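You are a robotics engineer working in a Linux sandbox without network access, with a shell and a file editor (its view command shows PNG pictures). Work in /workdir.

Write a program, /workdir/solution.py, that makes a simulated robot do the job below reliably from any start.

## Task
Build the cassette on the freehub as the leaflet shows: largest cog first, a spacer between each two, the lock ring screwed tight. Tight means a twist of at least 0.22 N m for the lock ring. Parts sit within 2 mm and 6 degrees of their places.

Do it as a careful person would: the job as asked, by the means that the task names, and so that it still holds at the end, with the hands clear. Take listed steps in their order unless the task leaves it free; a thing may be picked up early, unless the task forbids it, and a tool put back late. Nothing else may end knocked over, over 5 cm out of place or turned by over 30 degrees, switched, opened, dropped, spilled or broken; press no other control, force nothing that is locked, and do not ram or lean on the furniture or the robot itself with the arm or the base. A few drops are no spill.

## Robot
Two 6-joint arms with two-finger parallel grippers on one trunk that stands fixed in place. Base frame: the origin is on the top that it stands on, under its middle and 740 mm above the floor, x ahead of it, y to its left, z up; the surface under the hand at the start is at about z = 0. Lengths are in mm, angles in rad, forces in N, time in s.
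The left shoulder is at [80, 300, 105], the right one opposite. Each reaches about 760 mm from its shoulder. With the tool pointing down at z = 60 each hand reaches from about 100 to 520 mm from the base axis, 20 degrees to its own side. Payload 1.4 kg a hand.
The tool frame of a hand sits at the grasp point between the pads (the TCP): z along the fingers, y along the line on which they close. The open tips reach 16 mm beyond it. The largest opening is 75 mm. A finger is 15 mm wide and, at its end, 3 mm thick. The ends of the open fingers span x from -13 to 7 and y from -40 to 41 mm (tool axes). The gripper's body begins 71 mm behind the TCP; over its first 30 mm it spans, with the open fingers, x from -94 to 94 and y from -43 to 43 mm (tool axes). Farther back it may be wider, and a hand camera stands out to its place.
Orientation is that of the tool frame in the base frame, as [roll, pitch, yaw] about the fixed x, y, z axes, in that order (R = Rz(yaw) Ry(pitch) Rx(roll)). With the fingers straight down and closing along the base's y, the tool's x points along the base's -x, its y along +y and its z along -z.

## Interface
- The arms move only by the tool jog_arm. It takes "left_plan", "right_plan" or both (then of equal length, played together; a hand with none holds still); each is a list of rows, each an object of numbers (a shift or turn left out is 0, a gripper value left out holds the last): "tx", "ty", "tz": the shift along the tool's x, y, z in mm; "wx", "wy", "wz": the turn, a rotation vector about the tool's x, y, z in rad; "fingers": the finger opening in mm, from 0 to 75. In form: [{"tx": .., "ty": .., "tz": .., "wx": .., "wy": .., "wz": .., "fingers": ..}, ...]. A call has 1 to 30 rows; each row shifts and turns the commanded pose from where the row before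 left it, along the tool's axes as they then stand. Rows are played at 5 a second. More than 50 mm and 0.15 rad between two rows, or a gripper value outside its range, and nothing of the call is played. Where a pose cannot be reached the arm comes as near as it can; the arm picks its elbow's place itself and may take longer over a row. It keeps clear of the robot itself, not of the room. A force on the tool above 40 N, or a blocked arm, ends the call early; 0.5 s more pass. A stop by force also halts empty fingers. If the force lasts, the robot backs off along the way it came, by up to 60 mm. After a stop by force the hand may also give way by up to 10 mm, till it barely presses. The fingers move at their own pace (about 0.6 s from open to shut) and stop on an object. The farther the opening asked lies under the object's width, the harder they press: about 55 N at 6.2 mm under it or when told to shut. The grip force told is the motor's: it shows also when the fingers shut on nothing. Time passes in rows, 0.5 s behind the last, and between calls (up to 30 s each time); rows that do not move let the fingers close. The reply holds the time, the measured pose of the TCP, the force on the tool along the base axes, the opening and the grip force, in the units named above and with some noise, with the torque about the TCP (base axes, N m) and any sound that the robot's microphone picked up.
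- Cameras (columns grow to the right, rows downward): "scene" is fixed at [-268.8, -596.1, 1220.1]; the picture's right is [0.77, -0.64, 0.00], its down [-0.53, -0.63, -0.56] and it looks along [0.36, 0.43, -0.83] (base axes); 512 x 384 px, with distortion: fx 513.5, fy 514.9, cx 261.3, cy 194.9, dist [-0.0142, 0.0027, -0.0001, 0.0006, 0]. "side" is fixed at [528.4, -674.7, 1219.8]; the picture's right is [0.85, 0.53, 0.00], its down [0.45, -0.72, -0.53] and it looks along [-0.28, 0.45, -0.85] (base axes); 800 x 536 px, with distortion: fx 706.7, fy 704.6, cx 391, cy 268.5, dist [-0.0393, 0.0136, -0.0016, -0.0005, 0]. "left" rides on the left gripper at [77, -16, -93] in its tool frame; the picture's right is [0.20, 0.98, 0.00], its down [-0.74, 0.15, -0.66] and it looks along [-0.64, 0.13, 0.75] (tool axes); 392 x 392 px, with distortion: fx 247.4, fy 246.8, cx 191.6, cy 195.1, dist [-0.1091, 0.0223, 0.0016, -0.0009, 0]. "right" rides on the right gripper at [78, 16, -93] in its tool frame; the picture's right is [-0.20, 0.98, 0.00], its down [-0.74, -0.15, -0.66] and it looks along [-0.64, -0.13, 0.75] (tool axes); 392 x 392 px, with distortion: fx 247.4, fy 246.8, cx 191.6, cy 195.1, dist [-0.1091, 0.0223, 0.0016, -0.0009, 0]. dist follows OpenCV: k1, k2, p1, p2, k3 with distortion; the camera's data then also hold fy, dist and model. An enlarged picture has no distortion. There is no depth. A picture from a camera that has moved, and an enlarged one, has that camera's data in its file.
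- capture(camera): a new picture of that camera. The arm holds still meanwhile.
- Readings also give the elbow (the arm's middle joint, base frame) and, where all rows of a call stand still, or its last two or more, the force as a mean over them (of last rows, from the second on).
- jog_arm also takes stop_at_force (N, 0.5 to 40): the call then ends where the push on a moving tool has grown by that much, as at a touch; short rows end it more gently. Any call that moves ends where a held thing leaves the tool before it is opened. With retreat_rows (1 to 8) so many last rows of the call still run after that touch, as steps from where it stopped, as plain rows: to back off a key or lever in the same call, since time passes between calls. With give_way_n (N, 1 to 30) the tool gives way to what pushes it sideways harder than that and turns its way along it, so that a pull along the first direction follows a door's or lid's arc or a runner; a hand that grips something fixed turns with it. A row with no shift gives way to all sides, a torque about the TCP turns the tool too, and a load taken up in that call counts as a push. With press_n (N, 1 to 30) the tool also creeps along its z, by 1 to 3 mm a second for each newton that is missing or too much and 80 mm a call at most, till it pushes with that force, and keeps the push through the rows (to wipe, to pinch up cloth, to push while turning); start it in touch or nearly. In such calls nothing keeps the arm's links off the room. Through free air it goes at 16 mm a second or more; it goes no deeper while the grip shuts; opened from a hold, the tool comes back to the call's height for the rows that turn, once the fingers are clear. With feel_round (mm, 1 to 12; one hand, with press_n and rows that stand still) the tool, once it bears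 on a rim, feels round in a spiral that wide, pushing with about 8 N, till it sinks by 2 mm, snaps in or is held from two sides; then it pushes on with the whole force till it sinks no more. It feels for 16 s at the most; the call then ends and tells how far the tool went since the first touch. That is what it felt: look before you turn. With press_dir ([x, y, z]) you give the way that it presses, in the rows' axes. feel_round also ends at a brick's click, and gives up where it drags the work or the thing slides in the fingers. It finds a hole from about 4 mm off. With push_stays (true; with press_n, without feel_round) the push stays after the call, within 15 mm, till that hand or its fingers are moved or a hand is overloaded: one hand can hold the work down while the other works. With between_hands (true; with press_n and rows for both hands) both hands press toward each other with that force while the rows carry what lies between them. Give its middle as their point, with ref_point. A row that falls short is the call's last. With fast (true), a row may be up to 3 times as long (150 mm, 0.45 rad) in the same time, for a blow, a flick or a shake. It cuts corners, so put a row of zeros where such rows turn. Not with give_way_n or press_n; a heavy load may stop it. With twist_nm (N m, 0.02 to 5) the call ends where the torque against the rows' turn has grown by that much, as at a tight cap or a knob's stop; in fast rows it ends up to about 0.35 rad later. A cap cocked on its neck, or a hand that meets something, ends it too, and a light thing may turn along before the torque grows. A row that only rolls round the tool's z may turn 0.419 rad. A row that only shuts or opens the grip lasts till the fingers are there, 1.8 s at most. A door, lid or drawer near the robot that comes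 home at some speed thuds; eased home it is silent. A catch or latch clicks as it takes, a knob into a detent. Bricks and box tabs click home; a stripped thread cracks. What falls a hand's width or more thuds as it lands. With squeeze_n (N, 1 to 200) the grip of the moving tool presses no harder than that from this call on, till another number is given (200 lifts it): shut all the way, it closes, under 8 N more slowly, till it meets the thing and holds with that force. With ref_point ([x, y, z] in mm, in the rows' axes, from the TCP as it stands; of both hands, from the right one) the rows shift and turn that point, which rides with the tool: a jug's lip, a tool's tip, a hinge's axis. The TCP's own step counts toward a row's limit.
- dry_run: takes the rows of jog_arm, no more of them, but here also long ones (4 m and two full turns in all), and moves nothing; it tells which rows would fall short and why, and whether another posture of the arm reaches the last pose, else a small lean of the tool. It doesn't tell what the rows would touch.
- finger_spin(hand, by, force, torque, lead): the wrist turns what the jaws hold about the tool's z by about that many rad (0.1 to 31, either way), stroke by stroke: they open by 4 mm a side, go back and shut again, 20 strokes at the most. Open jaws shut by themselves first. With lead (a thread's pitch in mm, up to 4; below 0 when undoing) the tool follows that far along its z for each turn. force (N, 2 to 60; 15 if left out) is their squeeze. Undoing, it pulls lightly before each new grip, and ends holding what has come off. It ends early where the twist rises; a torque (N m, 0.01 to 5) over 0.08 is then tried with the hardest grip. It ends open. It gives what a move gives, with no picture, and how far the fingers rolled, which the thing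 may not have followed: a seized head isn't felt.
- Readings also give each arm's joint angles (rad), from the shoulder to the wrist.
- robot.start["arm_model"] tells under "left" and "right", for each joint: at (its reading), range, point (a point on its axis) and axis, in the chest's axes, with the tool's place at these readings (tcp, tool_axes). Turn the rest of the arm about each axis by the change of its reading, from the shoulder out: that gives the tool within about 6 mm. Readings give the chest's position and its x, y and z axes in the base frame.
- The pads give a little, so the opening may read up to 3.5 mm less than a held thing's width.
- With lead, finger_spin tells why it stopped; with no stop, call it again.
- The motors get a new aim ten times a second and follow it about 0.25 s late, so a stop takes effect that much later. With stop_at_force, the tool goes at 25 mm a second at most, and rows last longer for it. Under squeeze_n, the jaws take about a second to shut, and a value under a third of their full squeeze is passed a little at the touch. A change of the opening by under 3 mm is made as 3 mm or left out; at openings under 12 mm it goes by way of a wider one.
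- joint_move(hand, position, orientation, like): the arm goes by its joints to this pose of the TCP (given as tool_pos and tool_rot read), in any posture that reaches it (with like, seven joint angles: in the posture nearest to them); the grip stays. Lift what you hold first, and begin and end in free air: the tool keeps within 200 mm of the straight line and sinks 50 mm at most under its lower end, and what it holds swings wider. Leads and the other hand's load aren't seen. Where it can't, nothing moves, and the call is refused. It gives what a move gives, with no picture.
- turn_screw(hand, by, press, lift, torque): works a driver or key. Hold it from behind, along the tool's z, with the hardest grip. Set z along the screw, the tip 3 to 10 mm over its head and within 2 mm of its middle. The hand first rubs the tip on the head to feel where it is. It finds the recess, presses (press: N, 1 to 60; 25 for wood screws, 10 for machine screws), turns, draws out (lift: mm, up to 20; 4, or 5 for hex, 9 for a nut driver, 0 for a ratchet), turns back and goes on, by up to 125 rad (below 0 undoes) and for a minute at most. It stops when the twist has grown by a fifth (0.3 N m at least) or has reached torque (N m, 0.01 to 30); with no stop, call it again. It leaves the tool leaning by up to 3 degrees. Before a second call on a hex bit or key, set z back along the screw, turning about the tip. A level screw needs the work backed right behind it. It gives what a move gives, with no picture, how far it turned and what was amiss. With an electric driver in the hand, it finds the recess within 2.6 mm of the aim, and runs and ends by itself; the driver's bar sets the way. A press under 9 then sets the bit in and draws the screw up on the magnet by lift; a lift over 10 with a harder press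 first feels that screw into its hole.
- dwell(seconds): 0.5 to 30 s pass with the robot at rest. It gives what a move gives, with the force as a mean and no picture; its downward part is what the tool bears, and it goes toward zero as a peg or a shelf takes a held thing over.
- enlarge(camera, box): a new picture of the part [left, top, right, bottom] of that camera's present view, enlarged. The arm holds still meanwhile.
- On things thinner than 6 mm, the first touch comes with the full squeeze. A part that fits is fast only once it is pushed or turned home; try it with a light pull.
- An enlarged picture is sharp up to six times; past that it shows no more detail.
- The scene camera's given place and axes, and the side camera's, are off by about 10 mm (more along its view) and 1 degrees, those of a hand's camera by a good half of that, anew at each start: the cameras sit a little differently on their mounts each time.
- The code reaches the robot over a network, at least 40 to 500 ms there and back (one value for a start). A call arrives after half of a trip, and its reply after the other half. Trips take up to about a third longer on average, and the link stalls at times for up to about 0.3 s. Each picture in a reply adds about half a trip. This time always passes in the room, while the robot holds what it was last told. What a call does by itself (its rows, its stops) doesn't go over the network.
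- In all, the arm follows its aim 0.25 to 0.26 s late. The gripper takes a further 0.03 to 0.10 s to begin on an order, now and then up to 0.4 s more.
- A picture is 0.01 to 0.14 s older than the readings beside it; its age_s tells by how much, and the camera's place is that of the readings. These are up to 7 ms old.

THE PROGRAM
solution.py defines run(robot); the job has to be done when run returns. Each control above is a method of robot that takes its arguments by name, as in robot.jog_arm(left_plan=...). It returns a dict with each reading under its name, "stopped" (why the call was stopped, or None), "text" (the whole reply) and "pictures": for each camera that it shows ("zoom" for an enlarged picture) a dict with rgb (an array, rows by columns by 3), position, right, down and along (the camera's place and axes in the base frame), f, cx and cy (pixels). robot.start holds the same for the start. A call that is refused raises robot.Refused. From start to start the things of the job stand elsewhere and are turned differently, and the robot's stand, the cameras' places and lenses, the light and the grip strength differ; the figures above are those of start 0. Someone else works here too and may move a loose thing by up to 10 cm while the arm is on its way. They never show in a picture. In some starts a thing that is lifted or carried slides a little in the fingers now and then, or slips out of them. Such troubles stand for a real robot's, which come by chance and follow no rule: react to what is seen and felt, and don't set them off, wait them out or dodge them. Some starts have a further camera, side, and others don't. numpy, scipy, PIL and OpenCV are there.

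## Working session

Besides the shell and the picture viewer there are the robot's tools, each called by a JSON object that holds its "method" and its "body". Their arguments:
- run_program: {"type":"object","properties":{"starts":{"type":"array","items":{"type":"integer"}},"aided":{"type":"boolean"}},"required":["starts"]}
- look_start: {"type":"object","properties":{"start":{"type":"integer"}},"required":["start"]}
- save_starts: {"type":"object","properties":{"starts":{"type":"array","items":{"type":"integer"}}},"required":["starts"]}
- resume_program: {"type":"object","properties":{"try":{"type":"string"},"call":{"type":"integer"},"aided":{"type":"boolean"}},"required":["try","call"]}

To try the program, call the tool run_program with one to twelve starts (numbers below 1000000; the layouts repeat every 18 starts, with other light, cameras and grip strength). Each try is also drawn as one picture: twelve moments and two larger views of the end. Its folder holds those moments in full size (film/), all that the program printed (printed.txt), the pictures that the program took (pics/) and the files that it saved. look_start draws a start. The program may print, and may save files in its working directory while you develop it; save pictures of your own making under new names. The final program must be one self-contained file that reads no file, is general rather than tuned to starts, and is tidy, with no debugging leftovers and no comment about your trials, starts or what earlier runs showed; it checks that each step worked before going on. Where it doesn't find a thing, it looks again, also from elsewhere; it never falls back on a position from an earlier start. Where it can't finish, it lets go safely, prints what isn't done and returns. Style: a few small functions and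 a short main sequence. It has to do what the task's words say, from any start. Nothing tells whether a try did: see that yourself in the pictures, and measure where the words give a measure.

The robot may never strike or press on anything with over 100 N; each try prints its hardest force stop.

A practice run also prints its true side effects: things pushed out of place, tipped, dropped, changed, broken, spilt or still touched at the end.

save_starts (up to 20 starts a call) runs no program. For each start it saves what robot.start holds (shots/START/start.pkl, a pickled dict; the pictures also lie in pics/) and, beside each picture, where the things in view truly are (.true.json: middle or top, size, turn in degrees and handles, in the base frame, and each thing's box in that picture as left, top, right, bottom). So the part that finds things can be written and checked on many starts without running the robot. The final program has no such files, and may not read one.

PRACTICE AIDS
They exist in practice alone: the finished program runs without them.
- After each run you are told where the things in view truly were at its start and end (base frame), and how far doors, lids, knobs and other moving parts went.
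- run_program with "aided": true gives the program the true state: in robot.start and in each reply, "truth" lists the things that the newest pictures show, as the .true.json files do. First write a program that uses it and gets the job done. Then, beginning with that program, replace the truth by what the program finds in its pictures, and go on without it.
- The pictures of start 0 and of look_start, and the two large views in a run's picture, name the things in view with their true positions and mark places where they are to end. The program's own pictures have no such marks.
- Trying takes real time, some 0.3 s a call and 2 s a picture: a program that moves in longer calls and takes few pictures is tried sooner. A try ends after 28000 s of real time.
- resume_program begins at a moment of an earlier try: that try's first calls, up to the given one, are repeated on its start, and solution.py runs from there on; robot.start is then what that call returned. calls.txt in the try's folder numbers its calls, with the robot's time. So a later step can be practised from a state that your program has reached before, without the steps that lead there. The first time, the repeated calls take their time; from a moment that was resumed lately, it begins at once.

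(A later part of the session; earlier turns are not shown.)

```bash
cd /workdir && cat src/h_cogs* && cat dev/mk.sh dev/final.py dev/xg.py
```

```text
# ---------------------------------------------------------------- putting a cog on

BEST_WAY = 265 * DEG


def by_faces(arm, cog, angle):
    """The tool's pose on a cog, in the cog's frame: fingers on both faces, clear of the bore."""
    return frame(polar(max(37.5, cog.radius - 8), angle), -polar(1, angle), Z if arm.side == 'right' else -Z)


def shut_on(arm, part, place, narrowest, widest, squeeze=200):
    """Shuts the fingers on a part and checks their opening."""
    held = inv(arm.pose()) @ place
    width = arm.grip(0, squeeze)
    note('shut', w=width, name=part.name)
    if not narrowest < width < widest:
        raise Trouble(f'the {arm.side} hand did not get hold of the {part.name}')
    arm.part, arm.held, arm.width = part, held, width


def pinch(arm, cog, place, grips, opening, cost):
    """Slides the open fingers over a cog's rim, into the best of these grips, and shuts them."""
    q, approach = arm.rate(grips @ back(42), opening=opening, skip=2)
    note('choice', cost=(cost + approach + arm.rate(grips, opening=opening, skip=6)[1]).min())
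    grip = grips[arm.choose(q, cost + approach + arm.rate(grips, opening=opening, skip=6)[1], opening)]
    arm.settle(grip @ back(42), 1.5)
    arm.glide(grip)
    arm.settle(grip, 1.2, tries=8)
    shut_on(arm, cog, place, 0.4, 3.5)


def way_in(cell, angle):
    """The way round the hub, near the right arm's best, from which a cog held at this angle fits the ribs."""
    return BEST_WAY + wrap(np.angle(cell.ribs) / 9 + angle - BEST_WAY, SPLINE)


def pinch_for_hub(arm, cog, place, angles, opening):
    """Takes a cog at the one of these angles that suits the hub's ribs."""
    grips = place @ by_faces(arm, cog, angles)
    pinch(arm, cog, place, grips, opening, (5 * (way_in(arm.cell, angles) - BEST_WAY + 2 * DEG)) ** 2)


def along_rack(arm, cog):
    """Looks for a cog along the rack, from both its ends."""
    arm.cell.other(arm).park()
    for side, y in ((-1, 280), (1, 180), (-1, 380), (-1, 180), (1, 280), (1, 380)):
        target = vec(50, y, cog.radius + 6)
        q, cost, way = arm.viewpoints(target, side * np.arange(90, 140, 10) * DEG, np.array([35, 45, 55]) * DEG, [200, 240])
        arm.travel(q[np.argmin(cost - 2 * abs(way[:, 1]))], fingers=30)
        view = arm.look(target, 220)
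        points = target + vec(*grid(np.arange(-30, 31, 2), np.arange(-70, 71, 2.5)), 0)
        points = points[view.holds(view.pixels(points), 30) & (abs(unit(points - at(view.pose))[:, 1]) > 0.35)]
        place = cog.spot(view, frame(points, -Y, Z)) if len(points) else None
        yield None if place is None else see(arm, cog, place, 3)


def take_standing(cell, cog, place):
    """Takes a cog from above, lifts it out of its slot and draws it edgewise from between its neighbours."""
    def rate(arm, place):
        angles = np.arange(-30, 46, 3) * DEG
        grips = place @ by_faces(arm, cog, bearing(place[2, :2]) + angles)
        return arm, place, grips, arm.rate(pose(35 * Z) @ grips, skip=2, alone=True)[1] + angles ** 2

    options = [rate(arm, side_up) for arm in cell.arms for side_up in (place, place @ turn(X, np.pi))]
    arm, place, grips, cost = min(options, key=lambda entry: max(entry[3].min(), 10))
    cell.other(arm).park()
    pinch(arm, cog, place, grips, 30, cost)
    arm.glide(pose(40 * Z) @ arm.pose())
    out, up, spin = grid(np.arange(-120, 121, 15), np.arange(0, 91, 15), [-0.4, -0.2, 0, 0.2, 0.4])
    exits = pose(np.outer(out, unit(np.cross(place[:3, 2], Z))) + np.outer(up, Z)) @ arm.load() @ turn(Z, spin)
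    cost = arm.rate(exits @ inv(arm.held))[1] + np.hypot(out, up) / 30 + at(exits)[:, 0] / 40 + abs(spin)
    arm.glide(exits[cost.argmin()] @ inv(arm.held), 15)


def take_hanging(cell, cog, place):
    """The hand on its high side takes a cog that is caught on the hub, and lifts it off."""
    arm = cell.left if place[1, 2] < -0.1 else cell.right
    cell.other(arm).park()
    pinch_for_hub(arm, cog, place, around(180), 16)
    arm.glide(pose((160 - at(place)[2]) * Z) @ arm.pose(), 5)


def take_lying(cell, cog, place):
    """Takes a lying cog by its bore and its rim, gently, so that the fingertips do not ride over them."""
    span, (ways, pitches) = cog.radius - 16, grid(around(24), np.array([0, 7, 14]) * DEG)
    holds = turn(Z, ways) @ pose([4, -16 - span / 2, 0]) @ from_above(0, pitches, 4)
    arm, hold = stand_over(cell, cog, place, span + 16, lambda _: (holds, 100 * pitches - at(place @ holds)[:, 2] / 5))
    place = level(see(arm, cog, place, 10, True))
    arm.touch_down(place @ hold)
    note('down', tip=apply(inv(place) @ arm.pose(), FINGERTIP), F=np.array(arm.read('contact_force')))
    shut_on(arm, cog, place, span - 5, span + 4, GENTLE)
    lift(arm)


def by_edges(arm):
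    return arm.holding() and abs(arm.held[1, 2]) < 0.5


def show_cog(giver, taker):
    """One hand holds its cog up between the arms, and the other one's camera measures it there."""
    cell, side, swings = giver.cell, 1 if giver.side == 'left' else -1, np.eye(4)
    if by_edges(giver):
        plane = frame(cell.origin() + [230, 30 * side, 185], [0, 0.5 * side, 0.87], Y)
        spins, swings = side * np.arange(50, 131, 20) * DEG, turn(giver.held[1, :3], np.linspace(-1.2, 1.2, 9))
    else:
        plane = frame(cell.origin() + [210, 0, 210], [-0.87, 0, -0.5], Y)
        spins = bearing(plane[2, :2]) + np.array([60, -60]) * DEG
        spins = spins[[apply(plane, polar(1, spins))[:, 1].argmax()]]
    q, cost = giver.rate(plane @ turn(Z, spins - bearing(at(inv(giver.held)))) @ inv(giver.held))
    giver.choose(q, cost + norm(q - giver.read_joints(), axis=1))
    guess = giver.load()
    q, cost, way = taker.viewpoints(at(guess), around(18), np.arange(10, 71, 15) * DEG, [150, 190], opening=24)
    taker.travel(q[cell.whim(cost - abs(way @ guess[:3, 2])).argmin()], fingers=24)
    giver.held = inv(giver.pose()) @ see(taker, giver.part, guess, 12, by_edges(giver), swings)
    return giver.load()


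def hand_over(giver, taker):
    place = show_cog(giver, taker)
    angles = bearing(apply(inv(place), at(giver.pose()))) + np.arange(105, 256, 2) * DEG
    pinch_for_hub(taker, giver.part, place, angles, 24)
    giver.grip(giver.read('gripper_width') + (10 if by_edges(giver) else 22))
    giver.glide(giver.pose() @ back(50))


def take_cog(cell, cog):
    """Gets the cog into the right hand, by its faces; gives False if it is on the hub already."""
    left, right = cell.arms
    if not cell.holder():
        place = find(cell, cog, along_rack(left, cog))
        if round_hub(cog, place) and at(place)[2] < cell.stack + 8:
            return False
        if at(place)[2] > SEAT:
            take_hanging(cell, cog, place)
        elif abs(place[2, 2]) < 0.8:
            take_standing(cell, cog, place)
        else:
            take_lying(cell, cog, level(place))
    if by_edges(right):
        hand_over(right, left)
        right.park()
    if not right.holding():
        hand_over(left, right)
    return True


def watch_hub(arm):
    """Sets the left camera steeply over the hub, clear of the right hand's way, and trues it on the hub's tip."""
    q, cost, way = arm.viewpoints(TIP * Z, around(12), np.array([66, 74, 82]) * DEG, [150, 180], opening=25, alone=True)
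    centres, radii = arm.balls(q, 25)
    room = np.minimum(norm(centres - [0, -40, 150], axis=-1), norm(centres - [-20, -130, 160], axis=-1)) - radii
    arm.travel(q[arm.cell.whim(cost + np.exp((85 - room.min(1)) / 8) - 4 * way[:, 2]).argmin()], fingers=25)
    return true_on_tip(arm)


def thread_cog(cell, cog):
    """Hooks the cog's bore over the hub's tip, far side first, and lays it down along the ribs."""
    arm, fix = cell.right, watch_hub(cell.left)

    def turned(T):
        angle = bearing(at(inv(arm.held)))
        return turn(Z, way_in(cell, angle)) @ T @ turn(Z, -angle)

    def tool(tilt, z, out=0.0):
        return turned(pose([out, 0, z]) @ turn(Y, -tilt * DEG)) @ inv(arm.held)

    def measure(span):
        arm.held = inv(arm.pose()) @ fix @ see(cell.left, cog, inv(fix) @ arm.load(), span)

    arm.travel(arm.rate(tool(12, 165, 10))[0])
    measure(10)
    arm.glide(tool(12, 150))
    arm.settle(tool(12, 144, -3), 1.5, at(arm.held))
    measure(3)
    arm.settle(tool(12, 138, -3), 0.8, at(arm.held), 24)
    note('above', miss=norm(at(arm.load()) - at(tool(12, 138, -3) @ arm.held)), held=arm.held)
    for stage in ((12, 133, -3), (12, 133, 3), (10, 128, 1)):
        arm.glide(tool(*stage), 3, rest=1)
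    sink(arm, tool(8, 125))
    arm.grip(6)
    tips = norm(at(arm.held)) - FINGERTIP[2]
    arm.glide(tool(6, cell.stack + 6 - 0.1 * tips, cog.radius - 6 - tips), 3, stop_at_force=12)
    note('laid', tip=apply(arm.pose(), [0, 0, 16]), F=np.array(arm.read('contact_force')))
    arm.glide(arm.pose() @ back(20), 6)
    arm.glide(tool(8, 132, cog.radius + 35 - tips))


def add_cog(cell, cog):
    cell.rack = cog.radius
    if take_cog(cell, cog):
        thread_cog(cell, cog)
    if not seated(cell.right, cog):
        tamp(cell.right)
        if not seated(cell.right, cog):
            raise Trouble(f'the {cog.name} does not sit on the stack')


#!/bin/bash
cd /workdir; cat src/[a-z]_*.py dev/$1.py > solution.py; python3 -m py_compile solution.py; rm -rf __pycache__
import glob,re,ast,sys
s=''.join(open(f).read() for f in sorted(glob.glob('/workdir/src/[a-y]_*.py')))
s='\n'.join(l for l in s.split('\n') if not l.lstrip().startswith('note(')).rstrip()+'\n'
assert 'note(' not in s
t=ast.parse(s)
names=[n.id for n in ast.walk(t) if isinstance(n,ast.Name) and isinstance(n.ctx,ast.Load)]+[n.attr for n in ast.walk(t) if isinstance(n,ast.Attribute) and isinstance(n.ctx,ast.Load)]
for n in ast.walk(t):
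    if isinstance(n,(ast.FunctionDef,ast.ClassDef)) and n.name not in names and n.name not in('run','__init__'): print('unused def',n.name)
    if isinstance(n,ast.FunctionDef):
        used={m.id for m in ast.walk(n) if isinstance(m,ast.Name) and isinstance(m.ctx,ast.Load)}
        made={m.id for m in ast.walk(n) if isinstance(m,ast.Name) and isinstance(m.ctx,ast.Store)}|{a.arg for a in n.args.args}
        if made-used-{'_','self'}: print('unused in',n.name,made-used-{'_','self'})
for n in t.body:
    if isinstance(n,ast.Assign):
        for m in ast.walk(n.targets[0]):
            if isinstance(m,ast.Name) and m.id not in names: print('unused const',m.id)
print('lines',s.count('\n'),'longer than 120:',sum(len(l)>120 for l in s.split('\n')))
open('/workdir/solution.py','w').write(s)
DROPS = {}
def arm_drop(c, when):
    """dev only: open the fingers after so many moving rows with a part in hand"""
    c.drop = when
_play = Arm.play
def play(self, path, fingers=None, rest=0, **o):
    c = self.cell; d = getattr(c, 'drop', None)
    if d is not None and self.holding() and len(path) and not c.other(self).holding() and sys._getframe(1).f_code.co_name in ('travel', 'follow'):
        if d(self, path) is not None:
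            k = d(self, path); c.drop = None
            if k: _play(self, path[:k])
            say('DROP', self.part.name, self.side, at(self.load()).round(), 'tilt', round(np.arccos(abs(self.load()[2, 2])) / DEG), [f.name for f in traceback.extract_stack()[-5:-1]])
            _play(self, [], 75, rest=4); _play(self, [], 0, rest=2); self.anchor()
            raise Trouble('dropped on purpose')
        c.rows += len(path)
    return _play(self, path, fingers, rest, **o)
import sys
Arm.play = play
def after_rows(c, n):
    c.rows = 0
    return lambda arm, path: n - c.rows if n - c.rows < len(path) else None
def job(c, first=0, last=12, drops=None):
    for i, (task, part) in list(enumerate(steps()))[first:last]:
        c.drop = None if drops is None else drops(i, part)
        say('PART', i, part.name)
        add(c, task, part)
        say('rows', getattr(c, 'rows', 0)); c.drop = None
        checkpoint(f'p{i + 1}')
    persist(c, let_go)
    print('DONE', c.robot.n, c.reading['clock'])
def experiment(robot):
    open('/workdir/NOTES.md').close()
    c=fresh(robot); get_ready(c); checkpoint('ready')
    job(c)
```

```bash
cd /workdir && cat src/f_parts* src/g_seat* src/i_rings* src/j_main* src/z_dev*
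```

```text
# ---------------------------------------------------------------- the parts

BORE = 16.7
TILTS = turn(vec(*grid([-0.2, 0, 0.2], [-0.2, 0, 0.2]), 0))


class Cog:
    """A cog's shape, with z along its axis and a tooth and a notch of its bore on x."""

    WINDOWS = {28: (36.2, 6.2), 24: (32.3, 6.2), 21: (29.3, 4.5), 18: (26.4, 2.8)}

    def __init__(self, teeth):
        self.name, self.teeth, self.inner, self.height = f'{teeth}T cog', teeth, BORE, 2.0
        self.radius = 6.35 / np.sin(np.pi / teeth) + 1.9
        self.balls = np.vstack([polar(self.radius - 6, around(10)), polar(0.3 * self.radius, around(4))])
        tooth, phase = grid(np.arange(teeth), [-0.46, -0.36, -0.27, -0.19, -0.12, 0, 0.12, 0.19, 0.27, 0.36, 0.46])
        phase = phase[:, None] + [0, 0.002]
        depth = np.interp(abs(phase), [0, 0.08, 0.15, 0.22, 0.3, 0.4, 0.5], [0.1, 0.5, 1.6, 3.6, 5.4, 6.1, 6.4])
        self.rim = polar(self.radius - depth, (tooth[:, None] + phase) * 2 * np.pi / teeth)
        angle = around(72) + SPLINE / 16
        bore = polar(np.where(np.cos(9 * angle) > 0, 17.35, 16.1)[:, None], angle[:, None] - [0, 0.01])
        out, size = self.WINDOWS.get(teeth, (0, 0))
        self.holes = np.vstack([bore] + [circle(size, 0, 12, polar(out, a))[:, ::-1] for a in around(6) if size])

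    def edges(self, eye):
        pairs, near = np.vstack([self.rim, self.holes]), np.sign(eye[2]) * Z
        wall_seen = ((eye - pairs[:, 0]) * np.cross(pairs[:, 1] - pairs[:, 0], Z)).sum(1) > 0
        return np.vstack([pairs + near, pairs[wall_seen] - near])

    def spot(self, view, places, tilted=False, expected=False):
        """The cog's pose among those given, whatever its turn, or None; less of it need show where it is expected."""
        middle = places[len(places) // 2]
        near, scale = np.sign(view.eye(middle)[2]) * Z, view.scale(middle)
        plain = np.vstack([self.rim[np.isin(np.arange(len(self.rim)) % 11, (0, 3, 7))], circle(BORE, 0, 24)]) + near
        slack = [5, 5, 5, 0.15, 0.15, 0.2] if tilted else [5, 5, 5, 0.05, 0.05, 0.2]
        poses = combine(places, turn(Z, around(8) / self.teeth))
        scores, results = match(view, plain, poses, max(0.6 * scale, 1)), []
        if tilted:
            poses = combine(poses[np.argsort(-scores)[:2000]], TILTS)
            scores = match(view, plain, poses, max(0.6 * scale, 1))
        for _ in range(3):
            T = poses[scores.argmax()]
            scores = np.where(norm(at(poses) - at(T), axis=1) < 4, -1, scores)
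            turned = fit(view, lambda _: plain, T, slack, (2 * scale + 2, scale + 2, 3))[0] @ turn(Z, around(self.teeth))
            T = turned[match(view, self.holes + near, turned, 1.2).argmax()]
            results.append(fit(view, self.edges, T, slack, (5, 3, 2, 2)))
        T, share = max(results, key=lambda entry: entry[1])
        note('cog', view, teeth=self.teeth, _P=apply(T, self.edges(view.eye(T))[::2, 0]), _mid=middle, T=T, share=share)
        return T if share > (0.34 if expected else 0.42) and abs(unit(view.eye(T))[2]) > 0.25 else None

    def leaning(self, view, places):
        """The likeliest poses of the cog leaning over these places, going by its bore."""
        tilts, ways = grid(np.arange(30, 91, 12) * DEG, around(20))
        places = combine(places, pose(vec(0, 0, self.radius * np.sin(tilts))) @ turn(Z, ways) @ turn(X, tilts))
        places = places[(unit(at(view.pose) - at(places)) * places[:, :3, 2]).sum(1) > 0.55]
        return places[np.argsort(-match(view, circle(BORE, 0, 24), places, 1.2))[:3000]]


class Ring:
    """A kind of ring: its radii, its height and the height of its straight wall."""

    def __init__(self, name, radius, inner, height, wall):
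        self.name, self.radius, self.inner, self.height, self.wall = name, radius, inner, height, wall
        self.balls = polar(radius - 5, around(8))

    def edges(self, eye):
        outer, inner, up = circle(self.radius, 0, 60), circle(self.inner, 0, 48), np.sign(eye[2]) * self.wall / 2 * Z
        near, far = (((eye - rim[:, 0]) * rim[:, 0]).sum(1) * sign > 0 for rim, sign in ((outer, 1), (inner, -1)))
        through = norm((inner[:, 0] + (eye - inner[:, 0]) * self.wall / abs(eye[2]))[:, :2], axis=1) < self.inner
        parts = [outer[~near] + up, outer[near] - up, inner[~far] + up, inner[through] - up]
        return np.vstack(parts + [outer[near] + up, inner[far] + up] * (self is LOCK_RING))

    def colour(self, view, places):
        """How well the ring's colour shows on its wall, and not round it, at each of many poses."""
        bright, _, red = hues(view)
        image = step(red - 0.7, 0.08) if self is SPACER else step(-0.3 - bright, 0.2) * step(0.6 - red, 0.08)
        eye, angles = view.eye(places[len(places) // 2]), around(24)
        rise = self.height / 2 * np.sign(eye[2]) * np.tanh(-4 * polar(1, angles) @ unit(eye))

        def mean(points):
            pixels = view.pixels(apply(places, points))
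            return (sample(image, pixels) * view.holds(pixels)).mean(1)

        return mean(polar((self.radius + self.inner) / 2, angles, rise / 2)) - mean(polar(self.radius + 2.5, angles, rise))

    def spot(self, view, places, tilted=True, expected=False):
        """The ring's pose among those given, or None."""
        middle = places[len(places) // 2]
        blur, pairs = max(0.8 * view.scale(middle), 1), self.edges(view.eye(middle))[::2]
        for tilts in (np.eye(4), TILTS)[:1 + tilted]:
            places = combine(places, tilts)
            places = places[np.argsort(-self.colour(view, places) - 2 * match(view, pairs, places, blur))[:300]]
        T, share = best_fit(view, self.edges, places[:40:4], [8, 8, 8, 0.2, 0.2, 1e-3],
                            [0.7, 0.7, 1, 0.05, 0.05, 0], (2 * blur + 3, blur + 2, 3, 2, 2))
        note('ring', view, _P=apply(T, self.edges(view.eye(T))[:, 0]), _mid=middle, _ring=self.name, T=T, score=self.colour(view, T[None])[0], share=share)
        return level(T) if share > (0.46 if expected else 0.48) and self.colour(view, T[None])[0] > 0.2 else None


SPACER = Ring('spacer', 21.5, 17.7, 3.5, 2.9)
LOCK_RING = Ring('lock ring', 22.2, 16.1, 10, 10)


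def level(T):
    """The frame of a round part with its z upward and its x as near the bench's x as can be."""
    return frame(at(T), T[:3, 2] * np.sign(T[2, 2]), Y)


def see(arm, part, guess, span, tilted=False, turns=np.eye(4)):
    """Looks at a part that should be within span of the guess, perhaps turned; then farther round it."""
    for span in (span, span + 25):
        view = arm.look(at(guess), 2 * (part.radius + span) + 12)
        places = combine(view.near(guess, span, 1.5), turns)
        found = part.spot(view, places, tilted or isinstance(part, Ring), expected=True)
        if found is not None:
            return found
    raise Trouble(f'the {arm.side} camera does not see the {part.name}')


def out_of_sight(arm, tools, part, place):
    """For each pose of the tool, the share of a part that the hub and its stack hide from the camera."""
    solids = [(15, 0, TIP), (58 if arm.cell.stack > SEAT else 28, SEAT - 4, SEAT + 1)]
    return np.array([hidden(apply(place, part.balls), eye, solids).mean() for eye in at(tools @ arm.camera())])


def lattice(middle, span, stride, heights):
    strides = np.arange(-span, span + 1, stride)
    return pose(vec(*grid(middle[0] + strides, middle[1] + strides, heights)))


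def scan(arm, part, places):
    """Looks down on these poses; gives the part's pose if it lies at about one of them."""
    low, high = at(places).min(0), at(places).max(0)
    target, width = (low + high) / 2, (high - low).max()
    q, cost, way = arm.viewpoints(target, around(12), np.array([60, 70]) * DEG, [240, 280], opening=75, alone=True)
    if cost.min() > 20:
        return None
    arm.cell.other(arm).park()
    arm.travel(q[arm.cell.whim(cost + way[:, 0]).argmin()], fingers=75)
    view = arm.look(target, max(width + 10, 2 * part.radius + 50))
    behind_hub = hidden(at(places), at(view.pose), [(30, 0, SEAT)])
    places = places[view.holds(view.pixels(at(places)), 15) & (at(places)[:, 0] < 200) & ~behind_hub]
    found = part.spot(view, places, True)
    if found is None and isinstance(part, Cog) and high[2] < SEAT:
        found = part.spot(view, part.leaning(view, places[::4]), True)
    if found is None or not low[2] - 12 < at(found)[2] < high[2] + part.radius + 4:
        return None
    view = arm.look(at(found), 2 * part.radius + 30)
    sharper = part.spot(view, view.near(found, 3, 1.5), True)
    return found if sharper is None else sharper


def scan_bench(arm, part, spot):
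    return scan(arm, part, lattice(spot, 120, 2, [2, 15]))


def scan_hub(arm, part):
    """Looks for a part that has come down on the hub: hanging on it, lying on the stack or seated."""
    stack, tilts = arm.cell.stack, np.linspace(-0.45, 0.45, 7)
    hanging = combine(lattice(Z, 9, 3, np.arange(stack + 2, TIP + 5, 3)), turn(vec(*grid(tilts, tilts), 0)))
    found = scan(arm, part, np.vstack([hanging, lattice(Z, 50, 2, [stack + 2])]))
    return pose(stack * Z) if found is None and seated(arm, part) else found


def search(cell, part, usual):
    """Looks for a part: where it was last seen or held, where it usually is, then ever farther over the bench."""
    def arm_for(spot):
        return cell.left if spot[1] > cell.origin()[1] else cell.right

    start = vec(50, 270 if isinstance(part, Cog) else -270, 0) if cell.clue is None else cell.clue
    if norm(start[:2]) < 90:
        yield scan_hub(cell.right, part)
    if cell.clue is not None:
        yield scan_bench(arm_for(start), part, start)
    yield from usual
    spots = vec(*grid([-150, -30, 90], np.arange(-480, 481, 120)), 0)
    for spot in spots[np.argsort(norm(spots - start, axis=1))]:
        yield scan_bench(arm_for(spot), part, spot)
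    yield scan_hub(cell.right, part)


def find(cell, part, usual):
    """The pose of a part. One that lies far back shows that the leaflet stands farther back still."""
    cell.leaflet = LEAFLET
    for place in search(cell, part, usual):
        if place is not None:
            cell.clue, cell.leaflet = at(place), max(LEAFLET, at(place)[0] + part.radius + 5)
            return drag_out(cell, part, place) if by_hub(place) else place
    raise Lost(f'the {part.name} is nowhere to be seen')


def by_hub(place):
    """Whether a part has come down too near the hub's foot for a hand to take it."""
    return norm(at(place)[:2]) < 85 and at(place)[2] < SEAT - 25


def round_hub(part, place):
    """Whether a part has come down over the hub's tip."""
    return norm(at(place)[:2]) < 6 and at(place)[2] + part.inner * norm(place[:2, 2]) - part.height / 2 < TIP - 2


# ---------------------------------------------------------------- working from above

def from_above(way, pitch, depth):
    """The tool's pose across a level part, leaning that way with its fingertips at that depth."""
    return turn(Z, way) @ pose([1, 0, -depth]) @ turn(Y, pitch) @ turn(X, np.pi) @ pose(-FINGERTIP)


def stance(arm):
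    """The way round the hub, and the least lean, with which the arm works over it and can turn both ways."""
    way, pitches = bearing(arm.true_chain(arm.zero)[1][0]), np.arange(18, 42, 3) * DEG
    grips = pose(150 * Z) @ from_above(way + np.array([[-0.5], [0], [0.5]]), pitches, 4)
    q, short = arm.reach(grips)
    return way, pitches[np.argmin((1e3 * (short > 1) + np.exp((0.12 - arm.leeway(q)) / 0.05)).sum(0) + 5 * pitches)]


def stand_over(cell, part, place, opening, holds):
    """Takes the hand that gets at a lying part best to over it, shunning grips that have been tried.

    holds(arm) gives poses of the tool on the part with a cost for each; gives the arm and the pose chosen.
    """
    def rate(arm):
        (poses, cost), how = holds(arm), dict(opening=opening, skip=6, alone=True)
        grips, above = place @ poses, pose(30 * Z) @ place @ poses
        q, approach = arm.rate(above, **how)
        fingers = apply(grips, FINGERTIP + np.outer([1, -1], Y) * opening / 2)
        cost = cost + approach + arm.rate(grips, **how)[1] + 12 * out_of_sight(arm, above, part, place)
        cost += np.exp((30 - norm(fingers[..., :2], axis=2).min(1)) / 5)
        for tried in cell.tried:
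            cost += 10 * np.exp(-untwist(inv(tried) @ grips) ** 2 @ np.repeat([1e-3, 3], 3))
        return arm, poses, q, cost

    arm, poses, q, cost = min(map(rate, cell.arms), key=lambda entry: entry[3].min())
    hold = poses[cost.argmin()]
    cell.tried.append(place @ hold)
    cell.other(arm).park()
    arm.choose(q, cost, opening)
    note('choice', side=arm.side, cost=cost.min(), way=bearing((place @ hold)[:3, 0]) / DEG, lean=np.arccos(-hold[2, 2]) / DEG)
    return arm, hold


def drag_out(cell, part, place):
    """Drags a part away from the hub's foot, with the shut fingertips in its bore; gives its new pose."""
    ways, rolls = grid(around(24), np.array([-45, -30, 30, 45]) * DEG)
    holds = turn(Z, ways) @ turn(X, rolls) @ from_above(0, 0, 0)
    arm, hold = stand_over(cell, part, pose(at(place)), 0, lambda _: (holds, 0))
    middle = at(see(arm, part, place, 10, True))
    arm.touch_down(pose(middle - 6 * Z) @ hold)
    note('down', tip=apply(arm.pose(), FINGERTIP), F=np.array(arm.read('contact_force')))
    way = bearing(middle) + np.clip(wrap(np.pi - bearing(middle)), -0.6, 0.6)
    out, drop = np.linspace(0, part.radius + 95 - norm(middle[:2]), 18), apply(arm.pose(), FINGERTIP)[2] + 2
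    arm.follow(pose(polar(out, way, -np.minimum(out, drop))) @ arm.pose(), rest=1)
    note('dragged', tip=apply(arm.pose(), FINGERTIP), F=np.array(arm.read('contact_force')))
    arm.glide(pose(45 * Z) @ arm.pose())
    cell.clue = apply(arm.pose(), FINGERTIP)
    place = scan_bench(arm, part, cell.clue)
    if place is None or by_hub(place):
        raise Trouble(f'the {part.name} has not come away from the hub')
    return place


def lift(arm):
    """Lifts what the hand has taken, and outward too if it lies under the stack's rim."""
    place = at(arm.load())
    out = max(arm.part.radius + 64 - norm(place[:2]), 0) * (place[2] < SEAT - 25)
    arm.glide(pose(polar(out, bearing(place), 48)) @ arm.pose(), 8)


def sink(arm, goal):
    """Lowers the held part toward a pose of the tool, and checks that it has gone over the hub's tip."""
    for _ in range(3):
        arm.glide(goal, 3, rest=1)
        note('sink', name=arm.part.name, place=at(arm.load()), F=np.array(arm.read('contact_force')))
        if at(arm.load())[2] - arm.part.height / 2 < TIP - 2:
            return
    raise Trouble(f'the {arm.part.name} does not go over the hub')


def seated(arm, part):
    """Whether the camera shows the part lying on the stack."""
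    view, height = arm.look(112 * Z, 2 * part.radius + 36), arm.cell.stack + part.height / 2
    seat = spot_tip(view)[0] @ pose(height * Z)

    def edges(eye):
        pairs = part.edges(eye)
        return pairs[~hidden(pairs[:, 0], eye, [(min(17, part.inner + 1), -3, TIP - height)])]

    turns = turn(Z, np.angle(arm.cell.ribs) / 9 + sum(grid(around(9), np.array([-3, 0, 3]) * DEG)))
    guesses = combine(view.near(seat, 0, 1), turns)
    T, share = best_fit(view, edges, guesses, [0.7, 0.7, 0.5, 0.01, 0.01, 0.05], np.zeros(6), (5, 3, 2, 2), 0)
    rise, shift = view.pixels([at(seat) + Z, at(T)]) - view.pixels(at(seat))
    note('seated', view, _P=apply(T, edges(view.eye(T))[::2, 0]), _seat=seat, name=part.name, dz=shift @ rise / (rise @ rise), share=share)
    return share > 0.5 and abs(shift @ rise / (rise @ rise)) < 1.5


def hover(arm, opening):
    """Takes the open fingers to just over the hub; gives the hub's frame as this arm finds it."""
    hold = from_above(*stance(arm), 0)
    arm.cell.other(arm).park()
    arm.travel(arm.rate(pose(158 * Z) @ hold)[0], opening)
    hub = inv(true_on_tip(arm))
    arm.settle(hub @ pose(139 * Z) @ hold, 1, FINGERTIP)
    return hub


def tamp(arm):
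    """Pushes down a cog that hangs on the ribs, with a finger on each side of the hub and twisting to and fro."""
    (way, pitch), t = stance(arm), np.linspace(0, 2 * np.pi, 32)
    heights = np.r_[139, 134, 130, np.interp(t, [0, 4], [125, max(arm.cell.stack - 2, 109)]), 130, 140, 150]
    arm.follow(hover(arm, 39) @ pose(vec(0, 0, heights)) @ from_above(way + np.pad(0.5 * np.sin(2 * t), 3), pitch, 0), rest=1)
    note('tamped')


# ---------------------------------------------------------------- putting a ring on

SWEEP, TIGHT = 50 * DEG, 0.45


def ring_holds(arm, ring, place):
    """Poses of the tool across a ring, with their cost: best where it is level, and along the rails if on them."""
    ways, leans = grid(around(36), np.array([0, 6, 12, 18]) * DEG)
    on_rails = 9 < at(place)[2] < 30 and at(place)[1] < -150
    holds = from_above(ways, stance(arm)[1] + leans, 1 if ring is LOCK_RING else 2.3 if on_rails else 3.8)
    cost = 30 * leans + 300 * (place @ holds)[:, 2, 1] ** 2 + 200 * on_rails * np.cos(ways) ** 2
    return holds, cost + 2 * (arm.side == 'left')


def feel_for_ring(arm, ring, place, hold, opening):
    """Closes gently on a ring, each time less deep while the fingers catch on what it lies on; gives its pose."""
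    for rise in np.array([0, 1.5, 3]) + (place[2, 2] < np.cos(7 * DEG)):
        arm.settle(pose(22 * Z) @ place @ hold, 2.5)
        arm.grip(opening)
        place = see(arm, ring, place, 10)
        arm.touch_down(pose(rise * Z) @ place @ hold)
        note('down', lift=rise, off=apply(arm.pose(), FINGERTIP) - apply(pose(rise * Z) @ place @ hold, FINGERTIP), F=np.array(arm.read('contact_force')))
        excess = arm.grip(0, GENTLE) - 2 * ring.radius
        note('felt', excess=excess)
        if -4 < excess < 1.5:
            return place
        if excess < 0:
            break
        arm.loosen()
    raise Trouble(f'the {arm.side} hand did not get hold of the {ring.name}')


def take_ring(cell, ring):
    """Gets a ring into a hand and gives that arm; gives None if the ring is in place on the hub already."""
    if not cell.holder():
        rails = (scan_bench(cell.right, ring, vec(25, y)) for y in (-235, -330)[::-1 if ring is LOCK_RING else 1])
        place, opening = find(cell, ring, rails), 2 * ring.radius + 14
        if round_hub(ring, place) and (ring is LOCK_RING or seated(cell.right, ring)):
            return None
        arm, hold = stand_over(cell, ring, place, opening, lambda arm: ring_holds(arm, ring, place))
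        shut_on(arm, ring, feel_for_ring(arm, ring, place, hold, opening), 2 * ring.radius - 4.5, 2 * ring.radius + 0.3)
        lift(arm)
        return arm
    return cell.holder()


def holding_at(arm, place, tilt=0):
    """The tool's pose for a place of its ring, x being toward the arm; tilt lowers the ring's near side."""
    return turn(Z, stance(arm)[0]) @ pose(place) @ turn(Y, tilt * DEG) @ turn(Z, -bearing(inv(arm.held)[:3, 0])) @ inv(arm.held)


def bring_ring(arm, ring, tilt):
    """Carries a ring to just over the hub's tip; gives the hub's frame as this arm finds it."""
    def measure(span):
        arm.held = inv(arm.pose()) @ see(arm, ring, arm.load(), span)

    arm.travel(arm.rate(holding_at(arm, [-22, 0, 160], 9))[0])
    measure(8)
    hub = inv(true_on_tip(arm))
    arm.glide(hub @ holding_at(arm, 152 * Z, tilt))
    measure(4)
    goal = hub @ holding_at(arm, (136 + ring.height / 2 + tilt / 6) * Z, tilt)
    arm.settle(goal, 0.8, at(arm.held), 24)
    note('above', miss=norm(at(arm.load()) - at(goal @ arm.held)), held=arm.held)
    return hub


def hook_spacer(arm, ring):
    """Dips the spacer's near side past the ribs' tops, draws it against them and levels it on the way down."""
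    hub = bring_ring(arm, ring, 11)
    for out, z, tilt in ((0, 126, 11), (3, 119, 11), (-5, 118, 10)):
        arm.glide(hub @ holding_at(arm, [out, 0, z], tilt), 3, rest=1)
        note('hook', place=apply(turn(Z, -stance(arm)[0]) @ inv(hub), at(arm.load())), F=apply(turn(Z, -stance(arm)[0]), arm.read('contact_force')))
    sink(arm, hub @ holding_at(arm, [-2, 0, max(arm.cell.stack + 1, 110)], 2))
    arm.grip(2 * ring.radius + 12)
    arm.glide(hub @ holding_at(arm, 150 * Z), 8)


def add_spacer(cell, ring):
    arm = take_ring(cell, ring)
    if arm:
        hook_spacer(arm, ring)
        if not seated(arm, ring):
            raise Trouble('the spacer does not sit on the stack')


def start_thread(arm, ring):
    """Stirs the lock ring onto its thread and gives it the first part of a turn."""
    hub, t = bring_ring(arm, ring, 0), np.linspace(0, 1, 16)
    arm.follow(hub @ holding_at(arm, polar(1.5 * np.sin(np.pi * t), 6 * np.pi * t, 141 - 14 * t)), rest=1)
    sink(arm, hub @ holding_at(arm, 129 * Z))
    arm.follow(hub @ turn(Z, -SWEEP * t) @ holding_at(arm, 127 * Z), rest=1, twist_nm=TIGHT)
    note('first', loc=inv(hub) @ arm.pose() @ arm.held, F=np.array(arm.read('contact_force')))
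    arm.grip(60)
    return hub


def screw_down(arm, hub):
    """Turns the lock ring stroke by stroke, till two strokes running end on the torque."""
    way, pitch = stance(arm)
    stroke = hub @ pose(127 * Z) @ from_above(way + np.linspace(SWEEP, -SWEEP, 16), pitch + 4 * DEG, 0)
    arm.settle(stroke[-1], 2, FINGERTIP)
    stops = 0
    for _ in range(40):
        reached = norm(untwist(inv(arm.pose()) @ stroke)[:, 3:], axis=1).argmin()
        arm.follow(stroke[max(reached, 1)::-1])
        arm.settle(stroke[0], 2, FINGERTIP)
        if abs(arm.grip(0) - 2 * LOCK_RING.radius + 1) < 2:
            stops = 0 if arm.follow(stroke, rest=1, twist_nm=TIGHT) else stops + 1
        note('stroke', k=_, w=arm.read('gripper_width'), stops=stops, M=np.array(arm.read('wrist_torque')), loc=inv(hub) @ arm.pose() @ inv(stroke[0]) @ hub @ pose(127 * Z)) if stops or _ % 5 == 0 else 0
        arm.grip(60)
        if stops == 2:
            break
    arm.glide(pose(25 * Z) @ arm.pose())
    return stops == 2


def add_lock_ring(cell, ring):
    cell.rack = 0
    holder = take_ring(cell, ring)
    arm = holder or cell.right
    hub = start_thread(arm, ring) if holder else hover(arm, 60)
    if not (screw_down(arm, hub) and seated(arm, ring)):
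        raise Trouble('the lock ring is not tight')


# ---------------------------------------------------------------- the job

def withdraw(cell):
    """Gets the hands out of whatever went wrong; what they still hold, they keep unless it is stuck."""
    for arm in cell.arms:
        if not arm.holding():
            arm.loosen()
    for arm in sorted(cell.arms, key=Arm.holding):
        if arm.holding() and arm.clearance(arm.read_joints(), alone=True) < 12:
            arm.glide(pose(30 * Z) @ arm.pose(), rest=1)
            if norm(arm.lead()) > 22:
                arm.anchor()
                arm.grip(arm.read('gripper_width') + 10)
        if not arm.holding():
            if arm.clearance(arm.read_joints()) < 12:
                arm.glide(arm.pose() @ back(50))
            arm.park()


def persist(cell, task, *arguments):
    """Carries out a task, and starts it afresh when something goes wrong; a grip that keeps failing is given up."""
    failures_in_hand = 0
    for cell.attempt in range(16):
        try:
            if cell.attempt:
                withdraw(cell)
            if failures_in_hand == 4:
                let_go(cell)
            return task(cell, *arguments)
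        except Lost:
            raise
        except Trouble as trouble:
            print(f'{trouble}; trying again')
            note('trouble', why=str(trouble)[:150])
            failures_in_hand = failures_in_hand % 4 + 1 if cell.holder() else 0
    raise Lost('it went wrong too many times')


def let_go(cell):
    """Lays what the hands still hold on the free bench before the hub, and parks the arms."""
    for arm, side in zip(cell.arms, (1, -1)):
        if arm.holding():
            goals = pose([-130, 90 * side, 0]) @ from_above(around(12), 20 * DEG, 0)
            goals = pose(vec(0, 0, 6 - apply(goals @ arm.held, arm.part.balls)[..., 2].min(1))) @ goals
            arm.glide(goals[arm.choose(*arm.rate(pose(45 * Z) @ goals))])
            arm.grip(min(arm.read('gripper_width') + 20, 75))
            arm.glide(pose(45 * Z) @ arm.pose())
        arm.park()


def get_ready(cell):
    for arm in cell.arms:
        persist(cell, learn_fingers, arm)
    persist(cell, find_hub)
    for arm in cell.arms:
        persist(cell, learn_arm, arm)
    cell.ground = 5


def steps():
    for teeth in (28, 24, 21, 18, 16, 14):
        yield add_cog, Cog(teeth)
        yield (add_spacer, SPACER) if teeth > 14 else (add_lock_ring, LOCK_RING)


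def add(cell, task, part):
    persist(cell, task, part)
    cell.stack, cell.clue, cell.tried = cell.stack + part.height, None, []


def run(robot):
    cell, to_do = Cell(robot), list(steps())
    try:
        get_ready(cell)
        while to_do:
            add(cell, *to_do[0])
            to_do.pop(0)
        print('The cassette is built and its lock ring is tight.')
    except Trouble as trouble:
        print(f'Giving up: {trouble}. Not done: ' + ', '.join(part.name for _, part in to_do))
    try:
        persist(cell, let_go)
    except Trouble:
        print('The hands could not be got clear.')


import pickle, time, traceback
np.set_printoptions(precision=2, suppress=True, linewidth=200)
LOG, TRACE = [], []
def say(*a): print(*a, file=open('dev.txt', 'a'))
CELL = []
def note(tag, view=None, **kw):
    if not CELL or CELL[0].robot is None: LOG.append(dict(tag=tag, view=view, n=0, **kw)); return
    c = CELL[0]
    LOG.append(dict(tag=tag, n=c.robot.n, view=None if view is None else {k: v for k, v in view.__dict__.items() if k != 'tones'}, truth=c.robot.truth, **kw))
    say(f'[{c.robot.n}]', tag, {k: ((untwist(v) * [1, 1, 1, 57.3, 57.3, 57.3]).round(1).tolist() if np.shape(v) == (4, 4) else round(float(v), 2) if isinstance(v, (float, np.floating)) else np.round(v, 2).tolist() if isinstance(v, np.ndarray) else v) for k, v in kw.items() if k[0] != '_'})
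class Counter:
    def __init__(s, robot, n=0): s.r = robot; s.start = robot.start; s.n = n; s.Refused = robot.Refused; s.truth = robot.start.get('truth')
    def __getattr__(s, name):
        def f(**kw):
            s.n += 1; r = getattr(s.r, name)(**kw)
            if r.get('truth'): s.truth = r['truth']
            if name == 'jog_arm':
                side = 'left' if 'left_plan' in kw else 'right'
                TRACE.append((s.n, side, [f.name for f in traceback.extract_stack()[-8:-3]], r[side + '_contact_force'], r[side + '_tool_pos'], at(getattr(CELL[0], side).sent).copy(), r[side + '_joint angles']))
            if any(w in r.get('text','').lower() for w in ('crack','thud','click')): say(f'[{s.n}] SOUND', [x for x in r['text'].split('\n') if any(w in x.lower() for w in ('crack','thud','click'))])
            if r.get('stopped'): say(f'[{s.n}] STOP', name, r['stopped'][:90])
            return r
        return f
def checkpoint(name, **extra):
    c = CELL[0]
    st = dict(cell={k: v for k, v in c.__dict__.items() if k not in ('robot', 'left', 'right', 'arms', 'lenses', 'reading')}, lenses={k: {a: b for a, b in v.__dict__.items() if a != 'tones'} for k, v in c.lenses.items()},
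              arms=[{k: (v and v.name if k == 'part' else v) for k, v in a.__dict__.items() if k != 'cell'} for a in c.arms], n=c.robot.n, extra=extra, reading={k: v for k, v in c.reading.items() if k != 'pictures'})
    pickle.dump(st, open(f'cp_{name}.pkl', 'wb')); say('checkpoint', name, c.robot.n)
def restore(robot, path):
    st = pickle.load(open(path, 'rb')); c = Cell.__new__(Cell); c.clue = None; c.tried = []; c.attempt = 0; c.leaflet = LEAFLET; c.chance = np.random.default_rng(0); c.__dict__.update(st['cell']); c.rack = min(c.rack, 60) if c.rack < 60 or 'tried' in st['cell'] else min(c.rack / 2 - 4, 60); c.reading = st['reading']
    c.robot = Counter(robot, st['n']) if robot else None
    c.lenses = {k: mkview(d) for k, d in st['lenses'].items()}
    c.arms = []
    for d in st['arms']:
        a = Arm.__new__(Arm); a.part = a.held = None; a.width = a.opening = 0; a.__dict__.update(d); a.part = mkpart(a.part); a.cell = c; c.arms.append(a)
    c.left, c.right = c.arms; CELL[:] = [c]; c.extra = st['extra']; return c
def mkpart(n): return n and (SPACER if n == 'spacer' else LOCK_RING if n == 'lock ring' else Cog(int(n[:2])))
def mkview(d):
    v = View.__new__(View); v.__dict__.update(d); v.tones = cv2.GaussianBlur(np.sqrt(v.rgb.astype(np.float32) / 255), (0, 0), 0.8); return v
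def fresh(robot):
    c = Cell(Counter(robot)); CELL[:] = [c]; return c
def run(robot):
    try: experiment(robot)
    except Exception as e: say(traceback.format_exc()[-1500:]); print('FAILED', repr(e)[:150])
    finally: pickle.dump(LOG, open('log.pkl', 'wb')); pickle.dump(TRACE, open('trace.pkl', 'wb'))
```

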